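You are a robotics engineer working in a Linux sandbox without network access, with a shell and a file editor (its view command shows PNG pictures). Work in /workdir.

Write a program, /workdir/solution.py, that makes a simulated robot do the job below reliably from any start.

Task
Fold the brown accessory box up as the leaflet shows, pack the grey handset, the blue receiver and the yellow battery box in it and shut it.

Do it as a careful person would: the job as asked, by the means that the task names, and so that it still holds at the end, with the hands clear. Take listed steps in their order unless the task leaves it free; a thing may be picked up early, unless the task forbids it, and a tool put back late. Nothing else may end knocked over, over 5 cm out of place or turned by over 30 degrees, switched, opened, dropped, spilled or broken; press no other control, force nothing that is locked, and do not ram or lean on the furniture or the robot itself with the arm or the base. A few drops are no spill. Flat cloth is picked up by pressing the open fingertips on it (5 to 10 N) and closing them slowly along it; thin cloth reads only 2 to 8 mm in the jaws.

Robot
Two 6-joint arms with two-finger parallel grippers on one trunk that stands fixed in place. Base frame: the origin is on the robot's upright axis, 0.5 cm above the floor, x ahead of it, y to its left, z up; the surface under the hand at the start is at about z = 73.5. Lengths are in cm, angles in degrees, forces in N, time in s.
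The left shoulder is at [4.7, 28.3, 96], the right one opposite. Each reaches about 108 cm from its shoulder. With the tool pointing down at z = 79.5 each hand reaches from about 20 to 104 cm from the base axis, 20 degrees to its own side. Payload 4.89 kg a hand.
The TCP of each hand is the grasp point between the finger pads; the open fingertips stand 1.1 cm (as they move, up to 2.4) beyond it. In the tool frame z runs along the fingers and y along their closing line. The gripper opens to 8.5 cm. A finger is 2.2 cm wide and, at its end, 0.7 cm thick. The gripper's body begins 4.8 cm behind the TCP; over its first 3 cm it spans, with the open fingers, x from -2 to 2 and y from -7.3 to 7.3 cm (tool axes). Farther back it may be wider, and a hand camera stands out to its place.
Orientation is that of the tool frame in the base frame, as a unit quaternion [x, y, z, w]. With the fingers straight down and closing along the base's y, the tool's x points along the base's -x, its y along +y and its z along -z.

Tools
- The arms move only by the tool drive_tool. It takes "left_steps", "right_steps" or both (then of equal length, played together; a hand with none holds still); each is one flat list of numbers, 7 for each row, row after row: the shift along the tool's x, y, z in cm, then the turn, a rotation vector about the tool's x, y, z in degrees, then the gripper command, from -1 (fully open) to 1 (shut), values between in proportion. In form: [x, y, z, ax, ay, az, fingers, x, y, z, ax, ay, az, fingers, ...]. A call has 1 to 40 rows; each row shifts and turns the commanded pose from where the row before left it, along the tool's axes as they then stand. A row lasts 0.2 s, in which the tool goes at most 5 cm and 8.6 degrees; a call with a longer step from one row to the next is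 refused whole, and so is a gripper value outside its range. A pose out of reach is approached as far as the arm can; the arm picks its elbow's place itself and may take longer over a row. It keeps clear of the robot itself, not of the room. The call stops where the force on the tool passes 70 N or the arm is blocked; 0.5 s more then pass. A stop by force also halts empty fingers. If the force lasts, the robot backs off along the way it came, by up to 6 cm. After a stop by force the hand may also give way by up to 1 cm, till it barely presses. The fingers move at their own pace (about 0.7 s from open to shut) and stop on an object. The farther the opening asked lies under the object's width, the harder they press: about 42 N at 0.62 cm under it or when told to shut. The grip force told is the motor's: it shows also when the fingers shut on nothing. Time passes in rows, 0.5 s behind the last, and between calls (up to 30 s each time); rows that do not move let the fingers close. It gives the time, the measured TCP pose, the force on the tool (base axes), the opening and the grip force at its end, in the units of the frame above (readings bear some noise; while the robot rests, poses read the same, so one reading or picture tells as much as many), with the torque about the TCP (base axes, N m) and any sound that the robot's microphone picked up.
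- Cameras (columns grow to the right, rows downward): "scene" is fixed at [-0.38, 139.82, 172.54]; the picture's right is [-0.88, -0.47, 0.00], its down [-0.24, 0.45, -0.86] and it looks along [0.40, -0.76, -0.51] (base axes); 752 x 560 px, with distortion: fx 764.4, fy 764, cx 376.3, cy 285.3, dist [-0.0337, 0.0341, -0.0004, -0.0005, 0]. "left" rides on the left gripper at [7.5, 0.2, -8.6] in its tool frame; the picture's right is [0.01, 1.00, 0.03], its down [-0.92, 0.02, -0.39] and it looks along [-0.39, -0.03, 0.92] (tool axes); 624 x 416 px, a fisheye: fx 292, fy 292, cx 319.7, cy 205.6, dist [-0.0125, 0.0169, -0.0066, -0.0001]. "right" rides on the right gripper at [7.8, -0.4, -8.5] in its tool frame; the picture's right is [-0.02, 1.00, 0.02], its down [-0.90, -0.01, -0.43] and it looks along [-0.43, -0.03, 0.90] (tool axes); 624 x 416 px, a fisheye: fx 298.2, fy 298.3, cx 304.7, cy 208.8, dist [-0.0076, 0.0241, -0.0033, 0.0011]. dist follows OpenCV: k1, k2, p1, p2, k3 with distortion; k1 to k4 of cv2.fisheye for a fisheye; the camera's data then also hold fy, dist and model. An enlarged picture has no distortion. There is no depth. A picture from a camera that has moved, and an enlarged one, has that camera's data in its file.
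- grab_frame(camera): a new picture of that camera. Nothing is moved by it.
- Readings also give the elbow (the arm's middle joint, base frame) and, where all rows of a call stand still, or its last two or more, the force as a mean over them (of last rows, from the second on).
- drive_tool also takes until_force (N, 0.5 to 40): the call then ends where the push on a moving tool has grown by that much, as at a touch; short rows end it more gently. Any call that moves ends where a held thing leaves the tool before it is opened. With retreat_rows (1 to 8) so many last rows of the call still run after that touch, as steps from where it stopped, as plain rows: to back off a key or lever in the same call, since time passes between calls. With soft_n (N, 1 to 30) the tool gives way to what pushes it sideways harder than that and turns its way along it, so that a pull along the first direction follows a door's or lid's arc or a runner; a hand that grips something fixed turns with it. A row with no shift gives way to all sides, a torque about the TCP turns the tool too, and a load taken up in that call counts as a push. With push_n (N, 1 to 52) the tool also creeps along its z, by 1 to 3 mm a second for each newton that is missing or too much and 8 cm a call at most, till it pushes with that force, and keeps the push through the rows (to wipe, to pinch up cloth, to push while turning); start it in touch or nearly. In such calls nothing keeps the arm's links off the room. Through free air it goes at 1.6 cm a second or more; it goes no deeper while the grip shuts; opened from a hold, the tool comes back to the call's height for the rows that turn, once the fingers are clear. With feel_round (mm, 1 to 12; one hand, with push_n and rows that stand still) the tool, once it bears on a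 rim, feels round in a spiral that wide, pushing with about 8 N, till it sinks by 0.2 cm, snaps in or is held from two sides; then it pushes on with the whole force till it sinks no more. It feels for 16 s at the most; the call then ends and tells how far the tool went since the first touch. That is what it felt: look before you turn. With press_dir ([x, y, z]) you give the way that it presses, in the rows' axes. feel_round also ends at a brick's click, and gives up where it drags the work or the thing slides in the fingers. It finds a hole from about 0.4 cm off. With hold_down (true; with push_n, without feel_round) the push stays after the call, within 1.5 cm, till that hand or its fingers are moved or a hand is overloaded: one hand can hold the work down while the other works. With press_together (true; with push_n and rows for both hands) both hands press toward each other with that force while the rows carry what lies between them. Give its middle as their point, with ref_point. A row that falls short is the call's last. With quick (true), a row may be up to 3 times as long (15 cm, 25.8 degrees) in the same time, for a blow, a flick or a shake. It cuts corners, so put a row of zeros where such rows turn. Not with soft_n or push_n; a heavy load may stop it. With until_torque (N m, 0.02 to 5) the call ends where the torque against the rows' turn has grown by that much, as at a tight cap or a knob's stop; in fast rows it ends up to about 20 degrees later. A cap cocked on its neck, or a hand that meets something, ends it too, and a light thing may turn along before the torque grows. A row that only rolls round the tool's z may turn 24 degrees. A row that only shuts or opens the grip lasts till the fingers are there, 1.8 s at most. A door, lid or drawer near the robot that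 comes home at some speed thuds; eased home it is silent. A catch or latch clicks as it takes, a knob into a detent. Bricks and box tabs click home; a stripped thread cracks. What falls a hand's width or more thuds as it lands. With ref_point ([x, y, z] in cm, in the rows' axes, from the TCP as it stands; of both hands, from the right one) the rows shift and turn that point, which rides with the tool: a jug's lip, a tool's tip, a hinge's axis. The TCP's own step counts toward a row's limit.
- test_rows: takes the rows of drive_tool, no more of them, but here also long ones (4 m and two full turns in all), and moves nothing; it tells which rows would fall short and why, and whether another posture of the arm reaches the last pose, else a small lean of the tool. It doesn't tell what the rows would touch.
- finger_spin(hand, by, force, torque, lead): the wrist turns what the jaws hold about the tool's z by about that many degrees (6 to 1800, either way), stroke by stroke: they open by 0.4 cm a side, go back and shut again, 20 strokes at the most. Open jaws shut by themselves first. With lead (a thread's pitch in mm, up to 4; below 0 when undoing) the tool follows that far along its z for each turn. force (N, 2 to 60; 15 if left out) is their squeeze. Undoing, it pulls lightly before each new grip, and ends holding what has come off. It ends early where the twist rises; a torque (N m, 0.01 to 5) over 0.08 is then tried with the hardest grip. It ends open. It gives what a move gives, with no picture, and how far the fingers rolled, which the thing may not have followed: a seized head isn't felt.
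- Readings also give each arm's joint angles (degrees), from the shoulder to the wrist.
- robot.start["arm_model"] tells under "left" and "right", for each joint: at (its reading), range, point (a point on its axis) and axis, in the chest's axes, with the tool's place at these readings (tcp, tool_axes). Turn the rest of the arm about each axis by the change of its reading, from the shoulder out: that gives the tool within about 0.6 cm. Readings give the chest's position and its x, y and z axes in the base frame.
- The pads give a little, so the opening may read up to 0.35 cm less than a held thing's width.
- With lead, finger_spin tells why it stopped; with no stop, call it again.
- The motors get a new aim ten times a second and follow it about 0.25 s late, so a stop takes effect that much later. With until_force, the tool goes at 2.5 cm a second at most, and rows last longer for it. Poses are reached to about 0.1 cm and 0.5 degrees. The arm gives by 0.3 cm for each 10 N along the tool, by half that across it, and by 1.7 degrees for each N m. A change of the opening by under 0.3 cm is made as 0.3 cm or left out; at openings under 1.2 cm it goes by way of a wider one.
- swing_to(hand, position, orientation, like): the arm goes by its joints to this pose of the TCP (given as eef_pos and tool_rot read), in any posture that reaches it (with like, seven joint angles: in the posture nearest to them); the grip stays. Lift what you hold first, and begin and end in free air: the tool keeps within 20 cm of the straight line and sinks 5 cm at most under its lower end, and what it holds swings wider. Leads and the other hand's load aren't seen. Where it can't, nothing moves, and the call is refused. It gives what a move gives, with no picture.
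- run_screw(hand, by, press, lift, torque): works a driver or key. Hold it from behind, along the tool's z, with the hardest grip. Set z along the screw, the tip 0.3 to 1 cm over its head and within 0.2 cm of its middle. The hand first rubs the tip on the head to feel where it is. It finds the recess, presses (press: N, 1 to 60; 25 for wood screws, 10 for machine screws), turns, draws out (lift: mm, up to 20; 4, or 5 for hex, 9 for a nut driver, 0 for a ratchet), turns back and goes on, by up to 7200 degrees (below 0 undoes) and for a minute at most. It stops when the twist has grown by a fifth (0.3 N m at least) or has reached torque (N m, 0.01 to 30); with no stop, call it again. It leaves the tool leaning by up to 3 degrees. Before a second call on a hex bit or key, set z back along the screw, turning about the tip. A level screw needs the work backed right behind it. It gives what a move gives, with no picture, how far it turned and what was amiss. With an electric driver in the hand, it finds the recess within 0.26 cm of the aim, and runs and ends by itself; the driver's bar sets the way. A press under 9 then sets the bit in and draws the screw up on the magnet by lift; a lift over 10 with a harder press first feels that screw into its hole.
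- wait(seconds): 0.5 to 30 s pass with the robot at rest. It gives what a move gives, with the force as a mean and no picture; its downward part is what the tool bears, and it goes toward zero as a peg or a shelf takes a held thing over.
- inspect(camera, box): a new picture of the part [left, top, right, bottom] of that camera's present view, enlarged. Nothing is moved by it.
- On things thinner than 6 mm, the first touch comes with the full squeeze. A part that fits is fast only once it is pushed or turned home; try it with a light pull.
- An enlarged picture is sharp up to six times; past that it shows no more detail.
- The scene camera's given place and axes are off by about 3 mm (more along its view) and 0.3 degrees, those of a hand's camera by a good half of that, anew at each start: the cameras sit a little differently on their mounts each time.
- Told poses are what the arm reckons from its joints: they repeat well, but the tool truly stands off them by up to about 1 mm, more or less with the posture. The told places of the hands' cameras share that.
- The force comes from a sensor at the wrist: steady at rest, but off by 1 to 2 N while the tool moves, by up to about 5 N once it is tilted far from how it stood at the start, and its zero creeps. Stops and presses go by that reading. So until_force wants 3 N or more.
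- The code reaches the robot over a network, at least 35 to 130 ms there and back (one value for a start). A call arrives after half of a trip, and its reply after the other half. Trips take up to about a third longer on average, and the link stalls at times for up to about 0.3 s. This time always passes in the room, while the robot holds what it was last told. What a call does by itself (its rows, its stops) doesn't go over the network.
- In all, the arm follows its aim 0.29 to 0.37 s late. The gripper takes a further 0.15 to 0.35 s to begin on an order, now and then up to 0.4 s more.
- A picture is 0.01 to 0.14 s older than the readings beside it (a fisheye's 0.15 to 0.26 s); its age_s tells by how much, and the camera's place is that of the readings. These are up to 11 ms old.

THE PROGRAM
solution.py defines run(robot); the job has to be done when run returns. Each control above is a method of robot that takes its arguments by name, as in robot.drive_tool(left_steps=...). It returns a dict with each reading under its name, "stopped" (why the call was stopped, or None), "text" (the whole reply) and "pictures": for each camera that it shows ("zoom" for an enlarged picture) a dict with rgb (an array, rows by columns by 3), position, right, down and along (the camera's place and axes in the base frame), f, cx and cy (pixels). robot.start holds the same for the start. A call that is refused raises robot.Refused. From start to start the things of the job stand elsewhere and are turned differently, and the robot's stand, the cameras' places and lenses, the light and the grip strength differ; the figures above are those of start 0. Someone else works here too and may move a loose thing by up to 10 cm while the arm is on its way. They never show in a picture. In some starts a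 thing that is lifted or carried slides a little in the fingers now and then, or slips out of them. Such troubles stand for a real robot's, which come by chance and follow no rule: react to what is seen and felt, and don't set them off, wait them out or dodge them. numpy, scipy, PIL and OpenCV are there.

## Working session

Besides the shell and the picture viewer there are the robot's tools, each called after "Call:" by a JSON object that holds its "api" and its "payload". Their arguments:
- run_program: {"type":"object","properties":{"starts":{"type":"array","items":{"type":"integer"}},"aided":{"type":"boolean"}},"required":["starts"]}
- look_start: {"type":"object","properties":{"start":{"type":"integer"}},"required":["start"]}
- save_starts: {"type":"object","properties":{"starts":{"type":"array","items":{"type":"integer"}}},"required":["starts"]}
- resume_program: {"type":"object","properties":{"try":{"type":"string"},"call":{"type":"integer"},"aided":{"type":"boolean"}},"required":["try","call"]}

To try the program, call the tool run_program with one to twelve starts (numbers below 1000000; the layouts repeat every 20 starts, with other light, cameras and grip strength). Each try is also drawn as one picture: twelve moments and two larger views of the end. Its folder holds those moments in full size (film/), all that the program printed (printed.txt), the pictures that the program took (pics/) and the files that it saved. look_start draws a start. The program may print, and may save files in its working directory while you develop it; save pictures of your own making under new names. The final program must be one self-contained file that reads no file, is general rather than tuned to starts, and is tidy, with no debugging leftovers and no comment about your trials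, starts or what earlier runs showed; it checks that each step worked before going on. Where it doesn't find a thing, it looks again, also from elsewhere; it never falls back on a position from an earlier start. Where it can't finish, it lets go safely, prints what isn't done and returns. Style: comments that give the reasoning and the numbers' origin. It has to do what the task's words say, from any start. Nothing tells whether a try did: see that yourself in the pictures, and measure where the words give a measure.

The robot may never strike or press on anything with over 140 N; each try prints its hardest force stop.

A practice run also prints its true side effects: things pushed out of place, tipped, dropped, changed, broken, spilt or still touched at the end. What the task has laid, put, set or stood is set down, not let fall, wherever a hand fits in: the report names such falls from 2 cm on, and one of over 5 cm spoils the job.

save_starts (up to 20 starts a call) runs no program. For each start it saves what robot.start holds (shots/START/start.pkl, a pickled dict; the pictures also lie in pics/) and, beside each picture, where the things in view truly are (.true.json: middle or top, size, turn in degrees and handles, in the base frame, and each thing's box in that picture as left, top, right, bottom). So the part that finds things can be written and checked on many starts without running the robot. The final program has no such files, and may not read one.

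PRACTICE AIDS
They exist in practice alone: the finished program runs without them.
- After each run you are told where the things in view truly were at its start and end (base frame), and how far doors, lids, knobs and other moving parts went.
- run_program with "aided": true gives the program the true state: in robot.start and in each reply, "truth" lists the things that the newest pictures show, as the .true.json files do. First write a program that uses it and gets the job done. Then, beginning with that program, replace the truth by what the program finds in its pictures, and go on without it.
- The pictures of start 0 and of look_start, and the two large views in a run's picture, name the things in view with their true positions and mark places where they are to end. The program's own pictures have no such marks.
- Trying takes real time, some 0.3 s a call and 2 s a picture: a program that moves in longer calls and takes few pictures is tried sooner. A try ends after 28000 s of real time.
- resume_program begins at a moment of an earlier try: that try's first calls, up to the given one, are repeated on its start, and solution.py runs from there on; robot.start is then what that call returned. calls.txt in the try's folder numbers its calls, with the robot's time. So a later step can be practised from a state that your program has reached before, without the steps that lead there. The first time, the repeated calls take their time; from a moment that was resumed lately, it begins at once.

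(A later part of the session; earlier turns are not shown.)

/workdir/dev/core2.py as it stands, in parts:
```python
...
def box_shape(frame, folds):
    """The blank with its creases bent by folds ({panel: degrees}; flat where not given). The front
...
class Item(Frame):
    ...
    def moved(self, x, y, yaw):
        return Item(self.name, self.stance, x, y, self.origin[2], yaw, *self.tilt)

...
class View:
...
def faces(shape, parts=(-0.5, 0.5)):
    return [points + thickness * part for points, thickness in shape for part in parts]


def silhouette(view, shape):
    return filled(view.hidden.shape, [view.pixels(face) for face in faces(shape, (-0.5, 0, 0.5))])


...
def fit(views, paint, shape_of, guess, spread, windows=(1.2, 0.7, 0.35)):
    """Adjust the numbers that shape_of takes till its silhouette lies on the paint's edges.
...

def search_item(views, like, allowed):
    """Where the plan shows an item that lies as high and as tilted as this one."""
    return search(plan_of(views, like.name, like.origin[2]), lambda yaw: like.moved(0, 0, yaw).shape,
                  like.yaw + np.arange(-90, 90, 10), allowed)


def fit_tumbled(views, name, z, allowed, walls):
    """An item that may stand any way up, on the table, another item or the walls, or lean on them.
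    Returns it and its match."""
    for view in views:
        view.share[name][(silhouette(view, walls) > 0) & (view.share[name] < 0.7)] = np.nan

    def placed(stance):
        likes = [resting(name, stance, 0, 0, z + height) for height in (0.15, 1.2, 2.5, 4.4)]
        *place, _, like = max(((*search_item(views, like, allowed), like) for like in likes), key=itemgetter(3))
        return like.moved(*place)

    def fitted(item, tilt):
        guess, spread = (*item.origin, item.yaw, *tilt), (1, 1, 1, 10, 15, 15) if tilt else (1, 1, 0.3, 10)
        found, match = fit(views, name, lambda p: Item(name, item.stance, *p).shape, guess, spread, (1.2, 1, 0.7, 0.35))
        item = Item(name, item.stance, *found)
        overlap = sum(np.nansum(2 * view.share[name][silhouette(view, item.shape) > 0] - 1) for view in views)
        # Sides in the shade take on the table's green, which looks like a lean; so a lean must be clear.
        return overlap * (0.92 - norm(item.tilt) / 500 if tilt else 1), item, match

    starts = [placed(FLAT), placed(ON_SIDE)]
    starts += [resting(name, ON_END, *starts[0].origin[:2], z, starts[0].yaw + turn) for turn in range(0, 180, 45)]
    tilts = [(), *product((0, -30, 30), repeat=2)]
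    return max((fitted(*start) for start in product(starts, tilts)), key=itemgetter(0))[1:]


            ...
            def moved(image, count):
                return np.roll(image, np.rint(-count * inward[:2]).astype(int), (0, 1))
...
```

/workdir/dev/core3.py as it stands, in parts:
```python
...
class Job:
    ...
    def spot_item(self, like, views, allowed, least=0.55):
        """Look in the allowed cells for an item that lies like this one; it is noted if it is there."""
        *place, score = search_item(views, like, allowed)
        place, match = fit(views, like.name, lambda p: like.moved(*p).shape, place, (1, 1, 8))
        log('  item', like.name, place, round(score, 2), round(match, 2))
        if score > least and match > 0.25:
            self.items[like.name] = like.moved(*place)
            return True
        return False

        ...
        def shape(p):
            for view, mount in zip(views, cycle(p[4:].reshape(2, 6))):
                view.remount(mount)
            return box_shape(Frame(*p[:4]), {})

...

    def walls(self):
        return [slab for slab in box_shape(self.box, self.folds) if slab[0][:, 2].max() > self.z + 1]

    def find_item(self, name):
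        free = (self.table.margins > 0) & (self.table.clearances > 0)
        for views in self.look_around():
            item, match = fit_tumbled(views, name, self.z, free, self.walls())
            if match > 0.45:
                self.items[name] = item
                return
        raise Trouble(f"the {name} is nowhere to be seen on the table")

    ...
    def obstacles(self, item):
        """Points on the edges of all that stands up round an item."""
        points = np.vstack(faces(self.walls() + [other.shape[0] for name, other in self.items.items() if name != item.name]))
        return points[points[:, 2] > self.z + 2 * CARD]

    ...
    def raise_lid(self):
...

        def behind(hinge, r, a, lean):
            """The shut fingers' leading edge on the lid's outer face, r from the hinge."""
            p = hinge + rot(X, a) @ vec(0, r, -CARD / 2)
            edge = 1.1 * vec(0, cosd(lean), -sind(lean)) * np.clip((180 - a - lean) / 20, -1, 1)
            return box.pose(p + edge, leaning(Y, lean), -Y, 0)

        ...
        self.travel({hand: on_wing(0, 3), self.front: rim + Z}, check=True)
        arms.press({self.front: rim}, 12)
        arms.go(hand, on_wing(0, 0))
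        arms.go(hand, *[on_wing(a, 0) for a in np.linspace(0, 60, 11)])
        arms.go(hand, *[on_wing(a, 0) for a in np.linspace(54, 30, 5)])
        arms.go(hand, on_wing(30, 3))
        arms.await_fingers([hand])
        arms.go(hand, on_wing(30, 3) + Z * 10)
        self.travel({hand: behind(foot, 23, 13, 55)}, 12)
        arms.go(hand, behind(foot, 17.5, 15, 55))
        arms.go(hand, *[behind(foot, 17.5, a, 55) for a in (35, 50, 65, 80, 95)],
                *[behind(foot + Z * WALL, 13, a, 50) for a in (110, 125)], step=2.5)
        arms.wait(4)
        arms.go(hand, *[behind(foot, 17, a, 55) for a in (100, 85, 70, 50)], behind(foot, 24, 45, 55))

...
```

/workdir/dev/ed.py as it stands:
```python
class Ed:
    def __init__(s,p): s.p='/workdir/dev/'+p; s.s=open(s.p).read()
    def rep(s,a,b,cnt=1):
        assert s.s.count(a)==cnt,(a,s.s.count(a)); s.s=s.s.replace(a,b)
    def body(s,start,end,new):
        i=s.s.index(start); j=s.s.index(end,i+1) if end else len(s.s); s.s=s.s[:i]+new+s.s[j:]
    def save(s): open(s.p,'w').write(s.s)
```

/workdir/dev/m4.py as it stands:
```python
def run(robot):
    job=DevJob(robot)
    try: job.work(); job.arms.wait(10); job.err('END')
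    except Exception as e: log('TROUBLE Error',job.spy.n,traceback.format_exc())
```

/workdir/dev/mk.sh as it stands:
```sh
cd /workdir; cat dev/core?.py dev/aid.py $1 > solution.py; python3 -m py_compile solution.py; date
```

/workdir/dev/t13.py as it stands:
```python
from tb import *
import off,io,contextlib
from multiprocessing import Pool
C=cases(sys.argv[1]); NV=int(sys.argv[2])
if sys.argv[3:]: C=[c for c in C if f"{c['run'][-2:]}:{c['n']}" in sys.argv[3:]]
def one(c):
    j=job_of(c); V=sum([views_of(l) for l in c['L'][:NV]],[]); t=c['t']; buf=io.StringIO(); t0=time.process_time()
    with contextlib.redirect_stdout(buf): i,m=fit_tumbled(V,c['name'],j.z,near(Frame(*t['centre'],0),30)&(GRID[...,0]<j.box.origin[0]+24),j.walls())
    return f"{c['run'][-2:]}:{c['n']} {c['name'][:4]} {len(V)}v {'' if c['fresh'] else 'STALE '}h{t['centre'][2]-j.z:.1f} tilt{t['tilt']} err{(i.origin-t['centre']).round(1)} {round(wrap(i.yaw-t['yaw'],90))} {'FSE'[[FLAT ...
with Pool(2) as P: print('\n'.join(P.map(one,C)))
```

```bash
cd /workdir && cat > /tmp/e.py <<'EOF'
import sys; sys.path.insert(0,'dev')
from ed import Ed
e=Ed('core2.py')
e.rep('''def fit_tumbled(views, name, z, allowed, walls):''','''def fit_tumbled(views, name, z, allowed):''')
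e.rep('''    for view in views:
        view.share[name][(silhouette(view, walls) > 0) & (view.share[name] < 0.7)] = np.nan

''','')
e.rep('''def search_item(''','''def behind(shape, views, paint):
    """The views, with no say on that paint where the shape may be hiding it."""
    for view in views:
        view.share[paint][(silhouette(view, shape) > 0) & (view.share[paint] < 0.7)] = np.nan
    return views


def search_item(''')
e.save()
e=Ed('core3.py')
e.body('    def walls(self):','    def find_item','''    def around(self, name):
        """The shape of all that stands up round an item."""
        walls = [slab for slab in box_shape(self.box, self.folds) if slab[0][:, 2].max() > self.z + 1]
        return walls + [item.shape[0] for item in self.items.values() if item.name != name]

''')
e.rep('fit_tumbled(views, name, self.z, free, self.walls())','fit_tumbled(behind(self.around(name), views, name), name, self.z, free)')
e.rep('''        """Points on the edges of all that stands up round an item."""
        points = np.vstack(faces(self.walls() + [other.shape[0] for name, other in self.items.items() if name != item.name]))
''','''        points = np.vstack(faces(self.around(item.name)))
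''')
e.rep('''        *place, score = search_item(views, like, allowed)
        place, match = fit(views, like.name, lambda p: like.moved(*p).shape, place, (1, 1, 8))
''','''        *place, score = search_item(views, like, allowed)
        views = behind(self.around(like.name), views, like.name)
        place, match = max((fit(views, like.name, lambda p: like.moved(*p).shape, start, (1, 1, 8))
                            for start in (place, (*like.origin[:2], like.yaw))), key=itemgetter(1))
''')
e.rep('def behind(hinge, r, a, lean)','def at_back(hinge, r, a, lean)')
e.rep('behind(foot','at_back(foot',6)
e.save()
e=Ed('t13.py'); e.rep("fit_tumbled(V,","fit_tumbled(behind(j.around(c['name']),V,c['name']),"); e.rep(",j.walls())",")"); e.save()
EOF
python3 /tmp/e.py && python3 dev/t13.py '038*' 2 36:409 36:439 27:305 27:333| cut -c1-100; cat dev/grips.py; grep -hE '^[0-9]+ (carry)' runs/038*/log.txt runs/036*/log.txt | sed -E 's/.* w([0-9.]+).*/\1/' | awk '{printf "%.1f\n",$1}' | sort -n | uniq -c
```

```text
27:305 rece 4v h1.5 tilt0 err[ 0.1 -0.3  0.1] 0 F[0 0] m0.90 1s |
27:333 rece 4v h1.5 tilt0 err[ 0.1 -0.   0.1] -1 F[0 0] m0.86 1s |
36:409 batt 4v h4.3 tilt52 err[-0.2  0.5  0.9] 9 F[0 0] m0.64 1s |
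36:439 batt 4v h2.8 tilt69 err[-0.4  0.8  1.2] 1 F[-1.  3.] m0.40 1s |
import json,glob,sys
for run in sorted(glob.glob('/workdir/runs/'+sys.argv[1])):
    rows={int(l.split()[0]):l.split() for l in open(run+'/log.txt') if l[0].isdigit()}
    print(run[-11:],end=' '); prev=None
    for l in open(run+'/truth.jsonl'):
        d=json.loads(l); r=d['r']; w=rows.get(d['n'])
        if w and w[1] in('pick','carry'):
            h='left' if w[3][0]=='l' else 'right'
            if r[h+'_gripper_width']<5.6: print(('\n    %d %s'%(d['n'],h[0]) if w[1]=='pick' else ''),f"{r[h+'_gripper_width']}/{r[h+'_grasp_force']}",end='')
    print()
      2 2.5
      2 2.6
      2 3.6
     14 3.7
     14 3.9
     59 4.0
      2 4.1
     62 4.2
      8 4.3
      2 4.4
     11 4.5
      2 4.6
      7 4.7
     14 4.9
     65 5.2
      7 5.7
```

```bash
cd /workdir && cat > /tmp/e.py <<'EOF'
import sys; sys.path.insert(0,'dev')
from ed import Ed
e=Ed('core3.py')
e.body('    def around(self, name):','    def find_item','''    def walls(self):
        return [slab for slab in box_shape(self.box, self.folds) if slab[0][:, 2].max() > self.z + 1]

''')
e.rep('behind(self.around(name), views, name)','behind(self.walls(), views, name)')
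e.rep('behind(self.around(like.name), views','behind(self.walls(), views')
e.rep('''        points = np.vstack(faces(self.around(item.name)))
''','''        """Points on the edges of all that stands up round an item."""
        points = np.vstack(faces(self.walls() + [other.shape[0] for name, other in self.items.items() if name != item.name]))
''')
e.save()
e=Ed('t13.py'); e.rep("j.around(c['name'])","j.walls()"); e.save()
EOF
python3 /tmp/e.py; python3 dev/grips.py '038*' | cut -c1-100 | head -70
```

```text
038_start21 
    206 r 4.0/19.8 4.0/19.1 4.0/19.6 4.52/0.1 3.72/0.2 3.72/0.0
    243 r 4.28/20.6 4.28/20.2 4.28/20.2 4.28/20.4
    314 r 4.28/20.1 4.28/20.4 4.28/20.1
    335 r 4.2/19.8 4.2/18.7 4.2/19.4 4.72/0.5 3.92/0.2 3.92/0.1
    364 l 4.2/18.7 4.2/19.0 4.2/19.1
    382 l 5.24/19.0 5.24/18.6 5.24/18.6 4.91/0.1 4.91/0.0
    447 l 5.19/19.5 5.19/18.0 5.19/18.9 5.19/18.9
    478 l 5.19/18.8 5.19/18.9 5.19/19.0
    523 l 4.28/20.2 4.28/20.2 4.24/19.7 4.24/18.9
038_start22 
    27 r 4.21/16.2 4.21/16.3 4.21/16.8
    204 r 4.02/18.4 4.02/18.2 4.02/18.3 4.52/0.0 3.71/0.1 3.71/0.0
    269 r 4.02/16.5 4.02/16.7 4.02/16.6
    287 r 4.21/18.9 4.21/18.6 4.21/18.8 4.72/0.0 3.94/0.0 3.94/0.2
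    316 r 4.21/18.3 4.21/18.6 4.21/18.2
    334 l 5.19/17.4 5.19/18.1 5.19/18.2 4.91/0.0 4.91/0.0
038_start24 
    28 r 4.0/17.4 4.0/17.2 4.0/17.5
    207 r 4.0/17.2 4.0/17.5 4.0/17.0 4.53/0.1 3.73/0.1 3.73/0.0
    244 r 4.28/17.6 4.28/18.6 4.28/17.7
    266 r 4.21/17.6 4.21/18.1 4.21/17.2 4.71/0.1 3.91/0.1 3.91/0.0
    301 r 3.36/0.1
    302 r 3.36/0.0
    303 r 2.65/17.7 2.6/17.2 2.6/16.8
    341 r 4.53/18.3 4.53/18.0 4.53/17.8
    363 l 5.2/16.7 5.2/17.6 5.2/16.8 4.92/0.0 4.92/0.1
    398 r 2.53/0.1
    399 r 2.53/0.4
    448 r 5.2/17.5 5.2/17.8 5.2/17.9
    464 r 4.92/0.1
    465 r 4.92/0.1
    466 r 4.0/17.1 4.0/17.9 4.0/17.0
    480 r 5.13/0.0
    481 r 5.13/0.0
    482 r 4.21/17.7 4.21/17.2 4.21/17.5
    498 r 5.2/16.8 5.2/16.9 5.2/16.9
    514 r 4.0/17.7 4.0/17.5 4.0/17.2 4.53/0.0 3.73/0.1 3.73/0.0
    551 r 4.16/17.5 4.16/17.6 4.16/17.4
    573 r 4.21/18.3 4.21/17.5 4.21/17.3 4.71/0.0 3.91/0.1 3.91/0.0
    610 r 4.55/18.6 4.55/18.1 4.55/18.1
    632 r 5.2/17.3 5.2/17.3 5.2/16.9 4.92/0.1 4.92/0.0
    672 r 4.92/0.1
    673 r 4.65/0.1
    706 r 4.92/0.1
    707 r 4.65/0.1
    784 r 5.2/18.1 5.2/18.1 5.2/17.9
038_start27 
    27 l 5.21/17.7 5.21/17.0 5.21/17.0
    202 r 4.0/17.8 4.0/17.0 4.0/16.5 4.53/0.0 3.72/0.1 3.72/0.0
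    239 r 4.03/20.6 4.03/21.2 4.03/21.3
    276 r 4.19/17.1 4.19/16.8 4.19/17.9 4.71/0.1 3.91/0.0 3.91/0.1
    339 r 5.12/0.1
    340 r 5.12/0.0
    341 r 4.43/21.3 4.43/20.5 4.43/20.9
    362 l 5.21/17.3 5.21/16.8 5.21/17.5 4.93/0.0 4.93/0.0
    529 r 5.21/17.0 5.21/17.3 5.21/17.3
    545 r 4.93/0.1
    546 r 4.93/0.1
    547 r 4.0/21.3 4.0/21.1 4.0/21.2
    561 r 5.12/0.0
    562 r 5.12/0.0
    563 r 4.19/20.9 4.19/21.6 4.19/21.3
    579 r 5.21/17.7 5.21/16.9 5.21/17.2
    595 r 4.0/21.3 4.0/20.7 4.0/20.9 4.53/0.1 3.72/0.1 3.72/0.0
    630 r 4.93/0.1
    631 r 4.93/0.0
    632 r 4.03/20.5 4.03/20.9 4.03/21.0
    650 r 4.19/16.8 4.19/16.7 4.19/17.4 4.71/0.1 3.91/0.1 3.91/0.0
    715 r 4.56/28.1 4.56/27.9 4.56/27.3
```

```bash
cd /workdir && sh dev/mk.sh dev/m4.py
```

```text
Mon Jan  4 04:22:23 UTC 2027
```

Call:
{"api": "run_program", "payload": {"starts": [40,41,42,43,44,45,46,47,48,49,50,30]}}

```text
start 40: the program ran to its end; ended at 562 s after 344 calls; force stops 0; side effects: none; picture: runs/039_start40/film.png
truly, at the start (base frame, cm): brown accessory box middle [72.9, -0.5, 73.9], turned -6.0 degrees; grey handset middle [77.3, -34.2, 74.7], turned 153.0 degrees; brown accessory box inside top [72.9, -0.4, 74.1], turned -6.0 degrees; blue receiver middle [63.0, -35.9, 75.0], turned -40.0 degrees; yellow battery box middle [67.3, 46.1, 74.6], turned -159.0 degrees; brown accessory box left lid wing middle [65.3, 20.6, 73.9], turned to 0.0 degrees (shut 90.0, open 0.0); brown accessory box left back ear middle [63.3, 10.7, 73.9], turned to 0.0 degrees (shut 90.0, open 0.0); brown accessory box lid middle [75.0, 19.3, 73.9], turned to 0.0 degrees (shut 90.0, open 0.0); brown accessory box lid flap middle [76.0, 28.5, 73.9],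 turned to 0.0 degrees (shut 90.0, open 0.0); brown accessory box back wall middle [74.0, 9.6, 73.9], turned to -0.0 degrees (shut 90.0, open 0.0); brown accessory box left front ear middle [61.2, -9.7, 73.9], turned to -0.0 degrees (shut 90.0, open 0.0); brown accessory box inner wall middle [71.3, -15.4, 73.9], turned to 0.0 degrees (shut 90.0, open 0.0); brown accessory box wall top middle [71.6, -13.1, 73.9], turned to 0.0 degrees (shut 90.0, open 0.0); brown accessory box right lid wing middle [84.7, 18.5, 73.9], turned to 0.0 degrees (shut 90.0, open 0.0); brown accessory box left side middle [62.2, 0.6, 73.9], turned to 0.0 degrees (shut 90.0, open 0.0); brown accessory box front wall middle [71.8, -10.7, 73.9], turned to -0.0 degrees (shut 90.0, open 0.0)
truly, at the end (base frame, cm): brown accessory box middle [62.6, -4.8, 73.9], turned -2.0 degrees; brown accessory box inside top [62.6, -4.7, 74.1], turned -2.0 degrees; brown accessory box wall top middle [62.4, -12.7, 78.0], turned to 88.1 degrees (shut 90.0, open 0.0); brown accessory box front wall middle [62.4, -13.0, 76.0], turned to 89.2 degrees (shut 90.0, open 0.0); brown accessory box lid flap middle [62.4, -11.8, 76.9], turned to 87.5 degrees (shut 90.0, open 0.0); brown accessory box inner wall middle [62.4, -12.3, 76.0], turned to 90.9 degrees (shut 90.0, open 0.0); brown accessory box left lid wing middle [54.4, -4.2, 76.7], turned to 89.8 degrees (shut 90.0, open 0.0); brown accessory box left side middle [53.9, -4.6, 76.0], turned to 89.0 degrees (shut 90.0, open 0.0); brown accessory box lid middle [62.6, -4.1, 78.3], turned to 91.3 degrees (shut 90.0, open 0.0); brown accessory box back wall middle [62.9, 3.4, 76.0], turned to 86.7 degrees (shut 90.0, open 0.0); brown accessory box right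 side middle [71.3, -5.1, 76.0], turned to 89.1 degrees (shut 90.0, open 0.0)
truly, parts that move: brown accessory box left lid wing turns from 90 (shut) to 0 (open) degrees: 0 at the start, 0 to 158 on the way, 89.8 at the end; brown accessory box left back ear turns from 90 (shut) to 0 (open) degrees: 0 at the start, -68.2 to 151.3 on the way, 89.2 at the end; brown accessory box lid turns from 90 (shut) to 0 (open) degrees: 0 at the start, -0.1 to 91.3 on the way, 91.3 at the end; brown accessory box lid flap turns from 90 (shut) to 0 (open) degrees: 0 at the start, 0 to 105.7 on the way, 87.5 at the end; brown accessory box back wall turns from 90 (shut) to 0 (open) degrees: -0 at the start, -0.1 to 90.6 on the way, 86.7 at the end; brown accessory box left front ear turns from 90 (shut) to 0 (open) degrees: -0 at the start, -68.3 to 149.6 on the way, 89.5 at the end; brown accessory box inner wall turns from 90 (shut) to 0 (open) degrees: 0 at the start, 0 to 131.7 on the way, 90.9 at the end; brown accessory box wall top turns from 90 (shut) to 0 (open) degrees: 0 at the start, 0 to 90.1 on the way, 88.1 at the end
Looking again: the handset slipped out of the fingers
Looking again: the receiver slipped out of the fingers
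The box is folded, packed and shut.

start 41: the program ran to its end; ended at 475 s after 290 calls; force stops 0; side effects: none; picture: runs/039_start41/film.png
truly, at the start (base frame, cm): brown accessory box middle [65.7, -0.3, 75.1], turned -138.0 degrees; grey handset middle [83.3, -35.0, 75.9], turned -15.0 degrees; brown accessory box inside top [65.8, -0.4, 75.2], turned -138.0 degrees; blue receiver middle [58.9, -35.5, 76.2], turned -57.0 degrees; yellow battery box middle [93.1, 17.4, 75.7], turned -13.0 degrees; brown accessory box left front ear middle [66.7, 14.6, 75.1], turned to -0.0 degrees (shut 90.0, open 0.0); brown accessory box inner wall middle [55.7, 10.8, 75.1], turned to 0.0 degrees (shut 90.0, open 0.0); brown accessory box wall top middle [57.2, 9.1, 75.1], turned to 0.0 degrees (shut 90.0, open 0.0); brown accessory box front wall middle [58.8, 7.3, 75.1], turned to -0.0 degrees (shut 90.0, open 0.0); brown accessory box left side middle [73.6, 6.9, 75.1], turned to 0.0 degrees (shut 90.0, open 0.0); brown accessory box right lid wing middle [71.9, -21.8, 75.1], turned to 0.0 degrees (shut 90.0, open 0.0); brown accessory box lid flap middle [85.2, -22.0, 75.1], turned to 0.0 degrees (shut 90.0, open 0.0); brown accessory box right back ear middle [64.5, -15.0, 75.1], turned to 0.0 degrees (shut 90.0, open 0.0); brown accessory box right front ear middle [50.8, 0.3, 75.1], turned to -0.0 degrees (shut 90.0, open 0.0); brown accessory box lid middle [79.0, -15.1, 75.1], turned to 0.0 degrees (shut 90.0, open 0.0); brown accessory box left back ear middle [80.4, -0.7, 75.1], turned to 0.0 degrees (shut 90.0, open 0.0)
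truly, at the end (base frame, cm): brown accessory box inside top [66.6, 6.8, 75.2], turned 179.0 degrees; brown accessory box wall top middle [66.9, 14.9, 79.2], turned to 90.0 degrees (shut 90.0, open 0.0); brown accessory box front wall middle [66.9, 15.2, 77.1], turned to 89.2 degrees (shut 90.0, open 0.0); brown accessory box lid flap middle [66.8, 14.0, 78.0], turned to 87.2 degrees (shut 90.0, open 0.0); brown accessory box right side middle [58.0, 7.2, 77.1], turned to 89.3 degrees (shut 90.0, open 0.0); brown accessory box right lid wing middle [58.4, 6.8, 77.8], turned to 90.0 degrees (shut 90.0, open 0.0); brown accessory box lid middle [66.6, 6.3, 79.4], turned to 91.7 degrees (shut 90.0, open 0.0); brown accessory box left lid wing middle [74.8, 6.4, 77.8], turned to 90.4 degrees (shut 90.0, open 0.0); brown accessory box left side middle [75.3, 6.8, 77.1], turned to 89.1 degrees (shut 90.0, open 0.0); brown accessory box back wall middle [66.4, -1.3, 77.1], turned to 86.7 degrees (shut 90.0, open 0.0)
truly, parts that move: brown accessory box left front ear turns from 90 (shut) to 0 (open) degrees: -0 at the start, -69.9 to 146.6 on the way, 89.5 at the end; brown accessory box inner wall turns from 90 (shut) to 0 (open) degrees: 0 at the start, 0 to 125.5 on the way, 89 at the end; brown accessory box wall top turns from 90 (shut) to 0 (open) degrees: 0 at the start, 0 to 92 on the way, 90 at the end; brown accessory box front wall turns from 90 (shut) to 0 (open) degrees: -0 at the start, -0.1 to 90.7 on the way, 89.2 at the end; brown accessory box left side turns from 90 (shut) to 0 (open) degrees: 0 at the start, 0 to 158 on the way, 89.1 at the end; brown accessory box right lid wing turns from 90 (shut) to 0 (open) degrees: 0 at the start, 0 to 157.2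 on the way, 90 at the end; brown accessory box lid flap turns from 90 (shut) to 0 (open) degrees: 0 at the start, 0 to 104.7 on the way, 87.2 at the end; brown accessory box right back ear turns from 90 (shut) to 0 (open) degrees: 0 at the start, -47.4 to 149.2 on the way, 89.2 at the end
The box is folded, packed and shut.

start 42: the program ran to its end; ended at 517 s after 308 calls; force stops 0; side effects: none; picture: runs/039_start42/film.png
truly, at the start (base frame, cm): brown accessory box middle [67.9, -1.8, 74.0], turned -1.0 degrees; grey handset middle [86.2, -33.2, 74.8], turned 24.0 degrees; brown accessory box inside top [67.9, -1.7, 74.2], turned -1.0 degrees; blue receiver middle [60.2, -25.2, 75.1], turned -13.0 degrees; yellow battery box middle [63.7, 38.2, 74.7], turned 167.0 degrees; brown accessory box left lid wing middle [58.6, 18.6, 74.0], turned to 0.0 degrees (shut 90.0, open 0.0); brown accessory box left back ear middle [57.4, 8.5, 74.0], turned to 0.0 degrees (shut 90.0, open 0.0); brown accessory box lid middle [68.3, 18.1, 74.0], turned to 0.0 degrees (shut 90.0, open 0.0); brown accessory box lid flap middle [68.5, 27.3, 74.0], turned to 0.0 degrees (shut 90.0, open 0.0); brown accessory box inner wall middle [67.6, -16.8, 74.0], turned to 0.0 degrees (shut 90.0, open 0.0); brown accessory box back wall middle [68.1, 8.4, 74.0], turned to -0.0 degrees (shut 90.0, open 0.0); brown accessory box wall top middle [67.7, -14.4, 74.0], turned to 0.0 degrees (shut 90.0, open 0.0); brown accessory box left side middle [57.2, -1.6, 74.0], turned to 0.0 degrees (shut 90.0, open 0.0); brown accessory box front wall middle [67.7, -12.1, 74.0], turned to -0.0 degrees (shut 90.0, open 0.0); brown accessory box right lid wing middle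 [78.1, 18.2, 74.0], turned to 0.0 degrees (shut 90.0, open 0.0); brown accessory box left front ear middle [57.0, -12.0, 74.0], turned to -0.0 degrees (shut 90.0, open 0.0)
truly, at the end (base frame, cm): brown accessory box wall top middle [66.0, -12.1, 78.1], turned to 89.9 degrees (shut 90.0, open 0.0); brown accessory box front wall middle [66.0, -12.4, 76.1], turned to 89.3 degrees (shut 90.0, open 0.0); brown accessory box lid flap middle [66.0, -11.3, 76.8], turned to 86.8 degrees (shut 90.0, open 0.0); brown accessory box left side middle [57.4, -4.2, 76.1], turned to 89.3 degrees (shut 90.0, open 0.0); brown accessory box left lid wing middle [57.9, -3.8, 76.7], turned to 89.7 degrees (shut 90.0, open 0.0); brown accessory box lid middle [66.1, -3.5, 78.2], turned to 92.2 degrees (shut 90.0, open 0.0); brown accessory box back wall middle [66.1, 4.0, 76.1], turned to 86.8 degrees (shut 90.0, open 0.0); brown accessory box right side middle [74.8, -4.3, 76.1], turned to 89.3 degrees (shut 90.0, open 0.0)
truly, parts that move: brown accessory box left lid wing turns from 90 (shut) to 0 (open) degrees: 0 at the start, 0 to 159.1 on the way, 89.7 at the end; brown accessory box left back ear turns from 90 (shut) to 0 (open) degrees: 0 at the start, -68.2 to 151.2 on the way, 89.3 at the end; brown accessory box lid turns from 90 (shut) to 0 (open) degrees: 0 at the start, -0.8 to 92.2 on the way, 92.2 at the end; brown accessory box lid flap turns from 90 (shut) to 0 (open) degrees: 0 at the start, 0 to 106 on the way, 86.8 at the end; brown accessory box inner wall turns from 90 (shut) to 0 (open) degrees: 0 at the start, 0 to 131.4 on the way, 89.1 at the end; brown accessory box back wall turns from 90 (shut) to 0 (open) degrees: -0 at the start, -0.7 to 90.6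 on the way, 86.8 at the end; brown accessory box wall top turns from 90 (shut) to 0 (open) degrees: 0 at the start, 0 to 91.9 on the way, 89.9 at the end; brown accessory box left side turns from 90 (shut) to 0 (open) degrees: 0 at the start, 0 to 157.4 on the way, 89.3 at the end
The box is folded, packed and shut.

start 43: the program ran to its end; ended at 508 s after 309 calls; force stops 0; side effects: none; picture: runs/039_start43/film.png
truly, at the start (base frame, cm): brown accessory box middle [64.4, 6.5, 74.7], turned 32.0 degrees; grey handset middle [82.2, -5.7, 75.5], turned -64.0 degrees; brown accessory box inside top [64.3, 6.6, 74.8], turned 32.0 degrees; blue receiver middle [69.8, -26.4, 75.8], turned 116.0 degrees; yellow battery box middle [71.0, 48.9, 75.3], turned -80.0 degrees; brown accessory box left front ear middle [61.0, -8.0, 74.7], turned to 0.0 degrees (shut 90.0, open 0.0); brown accessory box right lid wing middle [61.8, 28.8, 74.7], turned to 0.0 degrees (shut 90.0, open 0.0); brown accessory box inner wall middle [72.4, -6.1, 74.7], turned to 0.0 degrees (shut 90.0, open 0.0); brown accessory box wall top middle [71.2, -4.2, 74.7], turned to -0.0 degrees (shut 90.0, open 0.0); brown accessory box front wall middle [69.9, -2.1, 74.7], turned to -0.0 degrees (shut 90.0, open 0.0); brown accessory box left side middle [55.4, 0.7, 74.7], turned to 0.0 degrees (shut 90.0, open 0.0); brown accessory box right back ear middle [68.0, 20.8, 74.7], turned to 0.0 degrees (shut 90.0, open 0.0); brown accessory box lid flap middle [48.7, 31.1, 74.7], turned to 0.0 degrees (shut 90.0, open 0.0); brown accessory box lid middle [53.7, 23.3, 74.7], turned to -0.0 degrees (shut 90.0, open 0.0); brown accessory box back wall middle [58.9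, 15.1, 74.7], turned to -0.0 degrees (shut 90.0, open 0.0); brown accessory box right side middle [73.4, 12.2, 74.7], turned to 0.0 degrees (shut 90.0, open 0.0)
truly, at the end (base frame, cm): brown accessory box middle [64.2, 1.2, 74.7], turned 1.0 degrees; brown accessory box inside top [64.2, 1.3, 74.8], turned 1.0 degrees; blue receiver middle [62.4, -1.4, 76.1], turned 91.0 degrees; brown accessory box back wall middle [64.1, 9.5, 76.7], turned to 86.6 degrees (shut 90.0, open 0.0); brown accessory box wall top middle [64.3, -6.7, 78.8], turned to 90.0 degrees (shut 90.0, open 0.0); brown accessory box front wall middle [64.3, -7.0, 76.7], turned to 89.2 degrees (shut 90.0, open 0.0); brown accessory box lid flap middle [64.3, -5.8, 77.8], turned to 87.8 degrees (shut 90.0, open 0.0); brown accessory box inner wall middle [64.3, -6.3, 76.7], turned to 89.1 degrees (shut 90.0, open 0.0); brown accessory box left lid wing middle [56.0, 1.5, 77.6], turned to 89.3 degrees (shut 90.0, open 0.0); brown accessory box lid middle [64.2, 1.9, 79.1], turned to 90.8 degrees (shut 90.0, open 0.0); brown accessory box left side middle [55.6, 1.1, 76.7], turned to 89.3 degrees (shut 90.0, open 0.0); brown accessory box right lid wing middle [72.4, 1.7, 77.6], turned to 91.2 degrees (shut 90.0, open 0.0); brown accessory box right side middle [72.9, 1.3, 76.7], turned to 89.0 degrees (shut 90.0, open 0.0)
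truly, parts that move: brown accessory box left front ear turns from 90 (shut) to 0 (open) degrees: 0 at the start, -70.1 to 151.3 on the way, 89.5 at the end; brown accessory box right lid wing turns from 90 (shut) to 0 (open) degrees: 0 at the start, 0 to 156.7 on the way, 91.2 at the end; brown accessory box inner wall turns from 90 (shut) to 0 (open) degrees: 0 at the start, 0 to 132.2 on the way, 89.1 at the end; brown accessory box wall top turns from 90 (shut) to 0 (open) degrees: -0 at the start, -0 to 91.9 on the way, 90 at the end; brown accessory box front wall turns from 90 (shut) to 0 (open) degrees: -0 at the start, -0.1 to 90.7 on the way, 89.2 at the end; brown accessory box left side turns from 90 (shut) to 0 (open) degrees: 0 at the start, 0 to 158 on the way, 89.3 at the end; brown accessory box right back ear turns from 90 (shut) to 0 (open) degrees: 0 at the start, -69.1 to 147.7 on the way, 89.2 at the end; brown accessory box lid flap turns from 90 (shut) to 0 (open) degrees: 0 at the start, 0 to 104.1 on the way, 87.8 at the end
The box is folded, packed and shut.

start 44: the program ran to its end; ended at 528 s after 310 calls; force stops 0; side effects: none; picture: runs/039_start44/film.png
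truly, at the start (base frame, cm): brown accessory box middle [74.5, 9.1, 75.1], turned -1.0 degrees; grey handset middle [68.2, -25.8, 75.9], turned -11.0 degrees; brown accessory box inside top [74.5, 9.3, 75.3], turned -1.0 degrees; blue receiver middle [62.7, -39.6, 76.2], turned -161.0 degrees; yellow battery box middle [84.4, 48.9, 75.8], turned 133.0 degrees; brown accessory box inner wall middle [74.2, -5.8, 75.1], turned to 0.0 degrees (shut 90.0, open 0.0); brown accessory box left lid wing middle [65.1, 29.5, 75.1], turned to 0.0 degrees (shut 90.0, open 0.0); brown accessory box wall top middle [74.2, -3.5, 75.1], turned to 0.0 degrees (shut 90.0, open 0.0); brown accessory box left back ear middle [64.0, 19.5, 75.1], turned to 0.0 degrees (shut 90.0, open 0.0); brown accessory box front wall middle [74.3, -1.1, 75.1], turned to -0.0 degrees (shut 90.0, open 0.0); brown accessory box left front ear middle [63.6, -1.0, 75.1], turned to -0.0 degrees (shut 90.0, open 0.0); brown accessory box lid middle [74.9, 29.1, 75.1], turned to 0.0 degrees (shut 90.0, open 0.0); brown accessory box back wall middle [74.7, 19.4, 75.1], turned to -0.0 degrees (shut 90.0, open 0.0); brown accessory box right front ear middle [85.0, -1.4, 75.1], turned to -0.0 degrees (shut 90.0, open 0.0); brown accessory box lid flap middle [75.1, 38.3, 75.1], turned to 0.0 degrees (shut 90.0, open 0.0); brown accessory box left side middle [63.8, 9.4, 75.1], turned to 0.0 degrees (shut 90.0, open 0.0)
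truly, at the end (base frame, cm): blue receiver middle [66.1, -7.4, 76.5], turned -91.0 degrees; brown accessory box wall top middle [68.0, -12.7, 79.2], turned to 91.9 degrees (shut 90.0, open 0.0); brown accessory box front wall middle [68.0, -13.0, 77.2], turned to 89.3 degrees (shut 90.0, open 0.0); brown accessory box lid flap middle [68.0, -11.8, 78.2], turned to 87.5 degrees (shut 90.0, open 0.0); brown accessory box left side middle [59.4, -4.7, 77.2], turned to 89.6 degrees (shut 90.0, open 0.0); brown accessory box left lid wing middle [59.8, -4.3, 78.0], turned to 89.6 degrees (shut 90.0, open 0.0); brown accessory box lid middle [68.1, -4.1, 79.5], turned to 91.2 degrees (shut 90.0, open 0.0); brown accessory box back wall middle [68.1, 3.5, 77.2], turned to 86.7 degrees (shut 90.0, open 0.0); brown accessory box right side middle [76.7, -4.9, 77.2], turned to 89.4 degrees (shut 90.0, open 0.0)
truly, parts that move: brown accessory box inner wall turns from 90 (shut) to 0 (open) degrees: 0 at the start, 0 to 126.7 on the way, 87.1 at the end; brown accessory box left lid wing turns from 90 (shut) to 0 (open) degrees: 0 at the start, 0 to 154.3 on the way, 89.6 at the end; brown accessory box wall top turns from 90 (shut) to 0 (open) degrees: 0 at the start, 0 to 93.9 on the way, 91.9 at the end; brown accessory box left back ear turns from 90 (shut) to 0 (open) degrees: 0 at the start, -55.4 to 150.7 on the way, 89.3 at the end; brown accessory box front wall turns from 90 (shut) to 0 (open) degrees: -0 at the start, -0.1 to 90.7 on the way, 89.3 at the end; brown accessory box left front ear turns from 90 (shut) to 0 (open) degrees: -0 at the start, -55.4 to 150.2 on the way, 89.5 at the end; brown accessory box lid turns from 90 (shut) to 0 (open) degrees: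 0 at the start, -0.1 to 91.2 on the way, 91.2 at the end; brown accessory box back wall turns from 90 (shut) to 0 (open) degrees: -0 at the start, -0.3 to 90.6 on the way, 86.7 at the end
The box is folded, packed and shut.

start 45: the program ran to its end; ended at 552 s after 341 calls; force stops 0; side effects: none; picture: runs/039_start45/film.png
truly, at the start (base frame, cm): brown accessory box middle [68.5, -6.6, 75.0], turned 12.0 degrees; grey handset middle [54.4, -29.7, 75.8], turned -61.0 degrees; brown accessory box inside top [68.5, -6.4, 75.2], turned 12.0 degrees; blue receiver middle [71.3, -33.7, 76.1], turned -89.0 degrees; yellow battery box middle [65.6, 28.3, 75.7], turned 49.0 degrees; brown accessory box left lid wing middle [54.8, 11.2, 75.0], turned to 0.0 degrees (shut 90.0, open 0.0); brown accessory box left back ear middle [56.0, 1.1, 75.0], turned to 0.0 degrees (shut 90.0, open 0.0); brown accessory box lid middle [64.4, 12.9, 75.0], turned to 0.0 degrees (shut 90.0, open 0.0); brown accessory box lid flap middle [62.5, 22.0, 75.0], turned to 0.0 degrees (shut 90.0, open 0.0); brown accessory box back wall middle [66.4, 3.4, 75.0], turned to -0.0 degrees (shut 90.0, open 0.0); brown accessory box left front ear middle [60.2, -19.0, 75.0], turned to -0.0 degrees (shut 90.0, open 0.0); brown accessory box right lid wing middle [73.9, 15.2, 75.0], turned to 0.0 degrees (shut 90.0, open 0.0); brown accessory box left side middle [58.0, -8.8, 75.0], turned to 0.0 degrees (shut 90.0, open 0.0); brown accessory box inner wall middle [71.6, -21.2, 75.0], turned to 0.0 degrees (shut 90.0, open 0.0); brown accessory box wall top middle [71.1, -18.9, 75.0], turned to 0.0 degrees (shut 90.0, open 0.0); brown accessory box right back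 ear middle [76.9, 5.6, 75.0], turned to 0.0 degrees (shut 90.0, open 0.0)
truly, at the end (base frame, cm): brown accessory box middle [62.6, 1.3, 75.0], turned 1.0 degrees; brown accessory box inside top [62.6, 1.5, 75.2], turned 1.0 degrees; brown accessory box back wall middle [62.4, 9.6, 77.1], turned to 86.7 degrees (shut 90.0, open 0.0); brown accessory box wall top middle [62.8, -6.5, 79.1], turned to 89.8 degrees (shut 90.0, open 0.0); brown accessory box front wall middle [62.8, -6.9, 77.1], turned to 89.2 degrees (shut 90.0, open 0.0); brown accessory box lid flap middle [62.8, -5.7, 78.1], turned to 87.7 degrees (shut 90.0, open 0.0); brown accessory box lid middle [62.6, 2.0, 79.4], turned to 91.0 degrees (shut 90.0, open 0.0); brown accessory box left lid wing middle [54.4, 1.5, 77.9], turned to 88.8 degrees (shut 90.0, open 0.0); brown accessory box left side middle [53.9, 1.1, 77.1], turned to 89.3 degrees (shut 90.0, open 0.0); box leaflet middle [91.0, 22.4, 88.1], turned -75.0 degrees; brown accessory box right side middle [71.3, 1.5, 77.1], turned to 89.2 degrees (shut 90.0, open 0.0)
truly, parts that move: brown accessory box left lid wing turns from 90 (shut) to 0 (open) degrees: 0 at the start, 0 to 152.7 on the way, 88.8 at the end; brown accessory box left back ear turns from 90 (shut) to 0 (open) degrees: 0 at the start, -71.2 to 151.1 on the way, 89.2 at the end; brown accessory box lid turns from 90 (shut) to 0 (open) degrees: 0 at the start, -0.8 to 91 on the way, 91 at the end; brown accessory box lid flap turns from 90 (shut) to 0 (open) degrees: 0 at the start, 0 to 110.4 on the way, 87.7 at the end; brown accessory box back wall turns from 90 (shut) to 0 (open) degrees: -0 at the start, -0.1 to 90.6 on the way, 86.7 at the end; brown accessory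 box left front ear turns from 90 (shut) to 0 (open) degrees: -0 at the start, -71.3 to 151.2 on the way, 89.5 at the end; brown accessory box right lid wing turns from 90 (shut) to 0 (open) degrees: 0 at the start, 0 to 155.9 on the way, 90.8 at the end; brown accessory box left side turns from 90 (shut) to 0 (open) degrees: 0 at the start, 0 to 158.3 on the way, 89.3 at the end
Looking again: the fingers did not get hold of the receiver
The box is folded, packed and shut.

start 46: the program ran to its end; ended at 528 s after 307 calls; force stops 0; side effects: none; picture: runs/039_start46/film.png
truly, at the start (base frame, cm): brown accessory box middle [71.5, 4.2, 74.7], turned 42.0 degrees; grey handset middle [96.8, -19.0, 75.5], turned 47.0 degrees; brown accessory box inside top [71.4, 4.3, 74.8], turned 42.0 degrees; blue receiver middle [82.5, -24.3, 75.8], turned -151.0 degrees; yellow battery box middle [88.6, 51.3, 75.3], turned -45.0 degrees; brown accessory box lid middle [58.1, 18.9, 74.7], turned to -0.0 degrees (shut 90.0, open 0.0); brown accessory box lid flap middle [51.9, 25.8, 74.7], turned to 0.0 degrees (shut 90.0, open 0.0); brown accessory box right lid wing middle [65.1, 25.7, 74.7], turned to 0.0 degrees (shut 90.0, open 0.0); brown accessory box left lid wing middle [50.7, 12.6, 74.7], turned to 0.0 degrees (shut 90.0, open 0.0); brown accessory box back wall middle [64.6, 11.8, 74.7], turned to -0.0 degrees (shut 90.0, open 0.0); brown accessory box left side middle [63.6, -3.0, 74.7], turned to 0.0 degrees (shut 90.0, open 0.0); brown accessory box left front ear middle [70.6, -10.7, 74.7], turned to 0.0 degrees (shut 90.0, open 0.0); brown accessory box right back ear middle [72.6, 18.9, 74.7], turned to 0.0 degrees (shut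 90.0, open 0.0); brown accessory box left back ear middle [56.8, 4.5, 74.7], turned to 0.0 degrees (shut 90.0, open 0.0); brown accessory box right side middle [79.4, 11.4, 74.7], turned to 0.0 degrees (shut 90.0, open 0.0); brown accessory box front wall middle [78.4, -3.4, 74.7], turned to -0.0 degrees (shut 90.0, open 0.0)
truly, at the end (base frame, cm): brown accessory box middle [69.8, -5.1, 74.7], turned 1.0 degrees; blue receiver middle [67.9, -7.8, 76.1], turned -89.0 degrees; brown accessory box wall top middle [70.0, -13.0, 78.8], turned to 87.3 degrees (shut 90.0, open 0.0); brown accessory box front wall middle [70.0, -13.3, 76.7], turned to 89.2 degrees (shut 90.0, open 0.0); brown accessory box lid flap middle [70.0, -12.1, 77.7], turned to 87.6 degrees (shut 90.0, open 0.0); brown accessory box left side middle [61.1, -5.3, 76.7], turned to 89.0 degrees (shut 90.0, open 0.0); brown accessory box left lid wing middle [61.6, -4.9, 77.5], turned to 89.6 degrees (shut 90.0, open 0.0); brown accessory box lid middle [69.8, -4.4, 79.0], turned to 91.1 degrees (shut 90.0, open 0.0); brown accessory box back wall middle [69.7, 3.2, 76.7], turned to 86.7 degrees (shut 90.0, open 0.0); brown accessory box right lid wing middle [78.0, -4.6, 77.5], turned to 90.9 degrees (shut 90.0, open 0.0); brown accessory box right side middle [78.5, -5.0, 76.7], turned to 88.9 degrees (shut 90.0, open 0.0)
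truly, parts that move: brown accessory box lid turns from 90 (shut) to 0 (open) degrees: -0 at the start, -0.7 to 91.1 on the way, 91.1 at the end; brown accessory box lid flap turns from 90 (shut) to 0 (open) degrees: 0 at the start, 0 to 103.3 on the way, 87.6 at the end; brown accessory box right lid wing turns from 90 (shut) to 0 (open) degrees: 0 at the start, 0 to 156.7 on the way, 90.9 at the end; brown accessory box left lid wing turns from 90 (shut) to 0 (open) degrees: 0 at the start, 0 to 155.1 on the way, 89.6 at the end; brown accessory box back wall turns from 90 (shut) to 0 (open) degrees: -0 at the start, -0.2 to 90.6 on the way, 86.7 at the end; brown accessory box left side turns from 90 (shut) to 0 (open) degrees: 0 at the start, 0 to 147.9 on the way, 89 at the end; brown accessory box left front ear turns from 90 (shut) to 0 (open) degrees: 0 at the start, -33.7 to 147.4 on the way, 89.5 at the end; brown accessory box right back ear turns from 90 (shut) to 0 (open) degrees: 0 at the start, -69.5 to 149.2 on the way, 89.2 at the end
The box is folded, packed and shut.

start 47: the program ran to its end; ended at 537 s after 332 calls; force stops 0; side effects: none; picture: runs/039_start47/film.png
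truly, at the start (base frame, cm): brown accessory box middle [62.6, -20.8, 74.4], turned 14.0 degrees; grey handset middle [57.7, -43.0, 75.2], turned -86.0 degrees; brown accessory box inside top [62.5, -20.7, 74.5], turned 14.0 degrees; blue receiver middle [87.2, -25.8, 75.5], turned -148.0 degrees; yellow battery box middle [64.5, 13.3, 75.0], turned 109.0 degrees; brown accessory box lid flap middle [55.3, 7.4, 74.4], turned to 0.0 degrees (shut 90.0, open 0.0); brown accessory box right lid wing middle [67.0, 1.2, 74.4], turned to 0.0 degrees (shut 90.0, open 0.0); brown accessory box lid middle [57.6, -1.5, 74.4], turned to 0.0 degrees (shut 90.0, open 0.0); brown accessory box left front ear middle [54.8, -33.6, 74.4], turned to -0.0 degrees (shut 90.0, open 0.0); brown accessory box right back ear middle [70.4, -8.3, 74.4], turned to 0.0 degrees (shut 90.0, open 0.0); brown accessory box left lid wing middle [48.1, -3.7, 74.4], turned to 0.0 degrees (shut 90.0, open 0.0); brown accessory box back wall middle [60.0, -10.9, 74.4], turned to -0.0 degrees (shut 90.0, open 0.0); box leaflet middle [92.6, 2.6, 87.5], turned -93.0 degrees; brown accessory box inner wall middle [66.3, -35.3, 74.4], turned to 0.0 degrees (shut 90.0, open 0.0); brown accessory box wall top middle [65.7, -33.0, 74.4], turned to 0.0 degrees (shut 90.0, open 0.0); brown accessory box front wall middle [65.1, -30.7, 74.4], turned to -0.0 degrees (shut 90.0, open 0.0)
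truly, at the end (base frame, cm): brown accessory box middle [62.9, -4.8, 74.4], turned 2.0 degrees; brown accessory box wall top middle [63.1, -12.6, 78.5], turned to 92.5 degrees (shut 90.0, open 0.0); brown accessory box front wall middle [63.1, -13.0, 76.4], turned to 89.3 degrees (shut 90.0, open 0.0); brown accessory box lid flap middle [63.1, -11.8, 77.3], turned to 87.4 degrees (shut 90.0, open 0.0); brown accessory box left lid wing middle [54.7, -4.6, 77.2], turned to 89.8 degrees (shut 90.0, open 0.0); brown accessory box left side middle [54.3, -5.0, 76.4], turned to 90.7 degrees (shut 90.0, open 0.0); brown accessory box lid middle [62.9, -4.1, 78.7], turned to 91.5 degrees (shut 90.0, open 0.0); brown accessory box back wall middle [62.7, 3.5, 76.4], turned to 86.7 degrees (shut 90.0, open 0.0); brown accessory box right side middle [71.5, -4.5, 76.4], turned to 90.6 degrees (shut 90.0, open 0.0)
truly, parts that move: brown accessory box lid flap turns from 90 (shut) to 0 (open) degrees: 0 at the start, 0 to 116.9 on the way, 87.4 at the end; brown accessory box right lid wing turns from 90 (shut) to 0 (open) degrees: 0 at the start, 0 to 160.1 on the way, 92.8 at the end; brown accessory box lid turns from 90 (shut) to 0 (open) degrees: 0 at the start, -0.7 to 91.5 on the way, 91.5 at the end; brown accessory box left front ear turns from 90 (shut) to 0 (open) degrees: -0 at the start, -68.2 to 150.6 on the way, 89.5 at the end; brown accessory box right back ear turns from 90 (shut) to 0 (open) degrees: 0 at the start, -69.3 to 148.1 on the way, 89.3 at the end; brown accessory box left lid wing turns from 90 (shut) to 0 (open) degrees: 0 at the start, 0 to 157.7 on the way, 89.8 at the end; brown accessory box back wall turns from 90 (shut) to 0 (open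) degrees: -0 at the start, -0.4 to 90.6 on the way, 86.7 at the end; brown accessory box inner wall turns from 90 (shut) to 0 (open) degrees: 0 at the start, 0 to 137.6 on the way, 86.6 at the end
Looking again: the receiver slipped out of the fingers
The box is folded, packed and shut.

start 48: the program ran to its end; ended at 515 s after 307 calls; force stops 0; side effects: none; picture: runs/039_start48/film.png
truly, at the start (base frame, cm): brown accessory box middle [61.8, -9.2, 73.7], turned -31.0 degrees; grey handset middle [66.3, -32.6, 74.5], turned 74.0 degrees; brown accessory box inside top [61.9, -9.1, 73.8], turned -31.0 degrees; blue receiver middle [54.2, -45.8, 74.8], turned 23.0 degrees; yellow battery box middle [59.8, 17.8, 74.3], turned 133.0 degrees; brown accessory box left back ear middle [57.8, 5.0, 73.7], turned to 0.0 degrees (shut 90.0, open 0.0); brown accessory box back wall middle [67.0, -0.4, 73.7], turned to -0.0 degrees (shut 90.0, open 0.0); brown accessory box left lid wing middle [63.7, 13.1, 73.7], turned to 0.0 degrees (shut 90.0, open 0.0); brown accessory box lid middle [72.0, 7.9, 73.7], turned to 0.0 degrees (shut 90.0, open 0.0); brown accessory box left side middle [52.6, -3.7, 73.7], turned to 0.0 degrees (shut 90.0, open 0.0); brown accessory box lid flap middle [76.7, 15.9, 73.7], turned to 0.0 degrees (shut 90.0, open 0.0); brown accessory box right lid wing middle [80.5, 3.1, 73.7], turned to 0.0 degrees (shut 90.0, open 0.0); brown accessory box right back ear middle [76.2, -6.0, 73.7], turned to 0.0 degrees (shut 90.0, open 0.0); brown accessory box right side middle [71.0, -14.7, 73.7], turned to 0.0 degrees (shut 90.0, open 0.0); brown accessory box inner wall middle [54.1, -22.1, 73.7], turned to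 0.0 degrees (shut 90.0, open 0.0); brown accessory box front wall middle [56.6, -18.0, 73.7], turned to -0.0 degrees (shut 90.0, open 0.0)
truly, at the end (base frame, cm): brown accessory box middle [62.9, -1.9, 73.7], turned 0.0 degrees; brown accessory box inside top [62.9, -1.7, 73.8], turned 0.0 degrees; brown accessory box wall top middle [63.0, -9.7, 77.8], turned to 89.2 degrees (shut 90.0, open 0.0); brown accessory box front wall middle [63.0, -10.1, 75.7], turned to 89.2 degrees (shut 90.0, open 0.0); brown accessory box lid flap middle [63.0, -8.9, 76.6], turned to 87.4 degrees (shut 90.0, open 0.0); brown accessory box back wall middle [62.9, 6.4, 75.7], turned to 86.7 degrees (shut 90.0, open 0.0); brown accessory box left side middle [54.2, -1.9, 75.7], turned to 89.2 degrees (shut 90.0, open 0.0); brown accessory box left lid wing middle [54.7, -1.5, 76.5], turned to 89.8 degrees (shut 90.0, open 0.0); brown accessory box lid middle [62.9, -1.1, 78.0], turned to 91.4 degrees (shut 90.0, open 0.0); brown accessory box right lid wing middle [71.0, -1.4, 76.5], turned to 93.6 degrees (shut 90.0, open 0.0); brown accessory box right side middle [71.6, -1.8, 75.7], turned to 89.2 degrees (shut 90.0, open 0.0)
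truly, parts that move: brown accessory box left back ear turns from 90 (shut) to 0 (open) degrees: 0 at the start, -68.5 to 151.7 on the way, 89.2 at the end; brown accessory box back wall turns from 90 (shut) to 0 (open) degrees: -0 at the start, -0.2 to 90.6 on the way, 86.7 at the end; brown accessory box left lid wing turns from 90 (shut) to 0 (open) degrees: 0 at the start, 0 to 155.4 on the way, 89.8 at the end; brown accessory box lid turns from 90 (shut) to 0 (open) degrees: 0 at the start, -0.1 to 91.4 on the way, 91.4 at the end; brown accessory box left side turns from 90 (shut) to 0 (open) degrees: 0 at the start, 0 to 157.5 on the way, 89.2 at the end; brown accessory box lid flap turns from 90 (shut) to 0 (open) degrees: 0 at the start, 0 to 113.1 on the way, 87.4 at the end; brown accessory box right lid wing turns from 90 (shut) to 0 (open) degrees: 0 at the start, 0 to 160.6 on the way, 93.6 at the end; brown accessory box right back ear turns from 90 (shut) to 0 (open) degrees: 0 at the start, -70.7 to 150.4 on the way, 89.2 at the end
The box is folded, packed and shut.

start 49: the program ran to its end; ended at 522 s after 325 calls; force stops 0; side effects: none; picture: runs/039_start49/film.png
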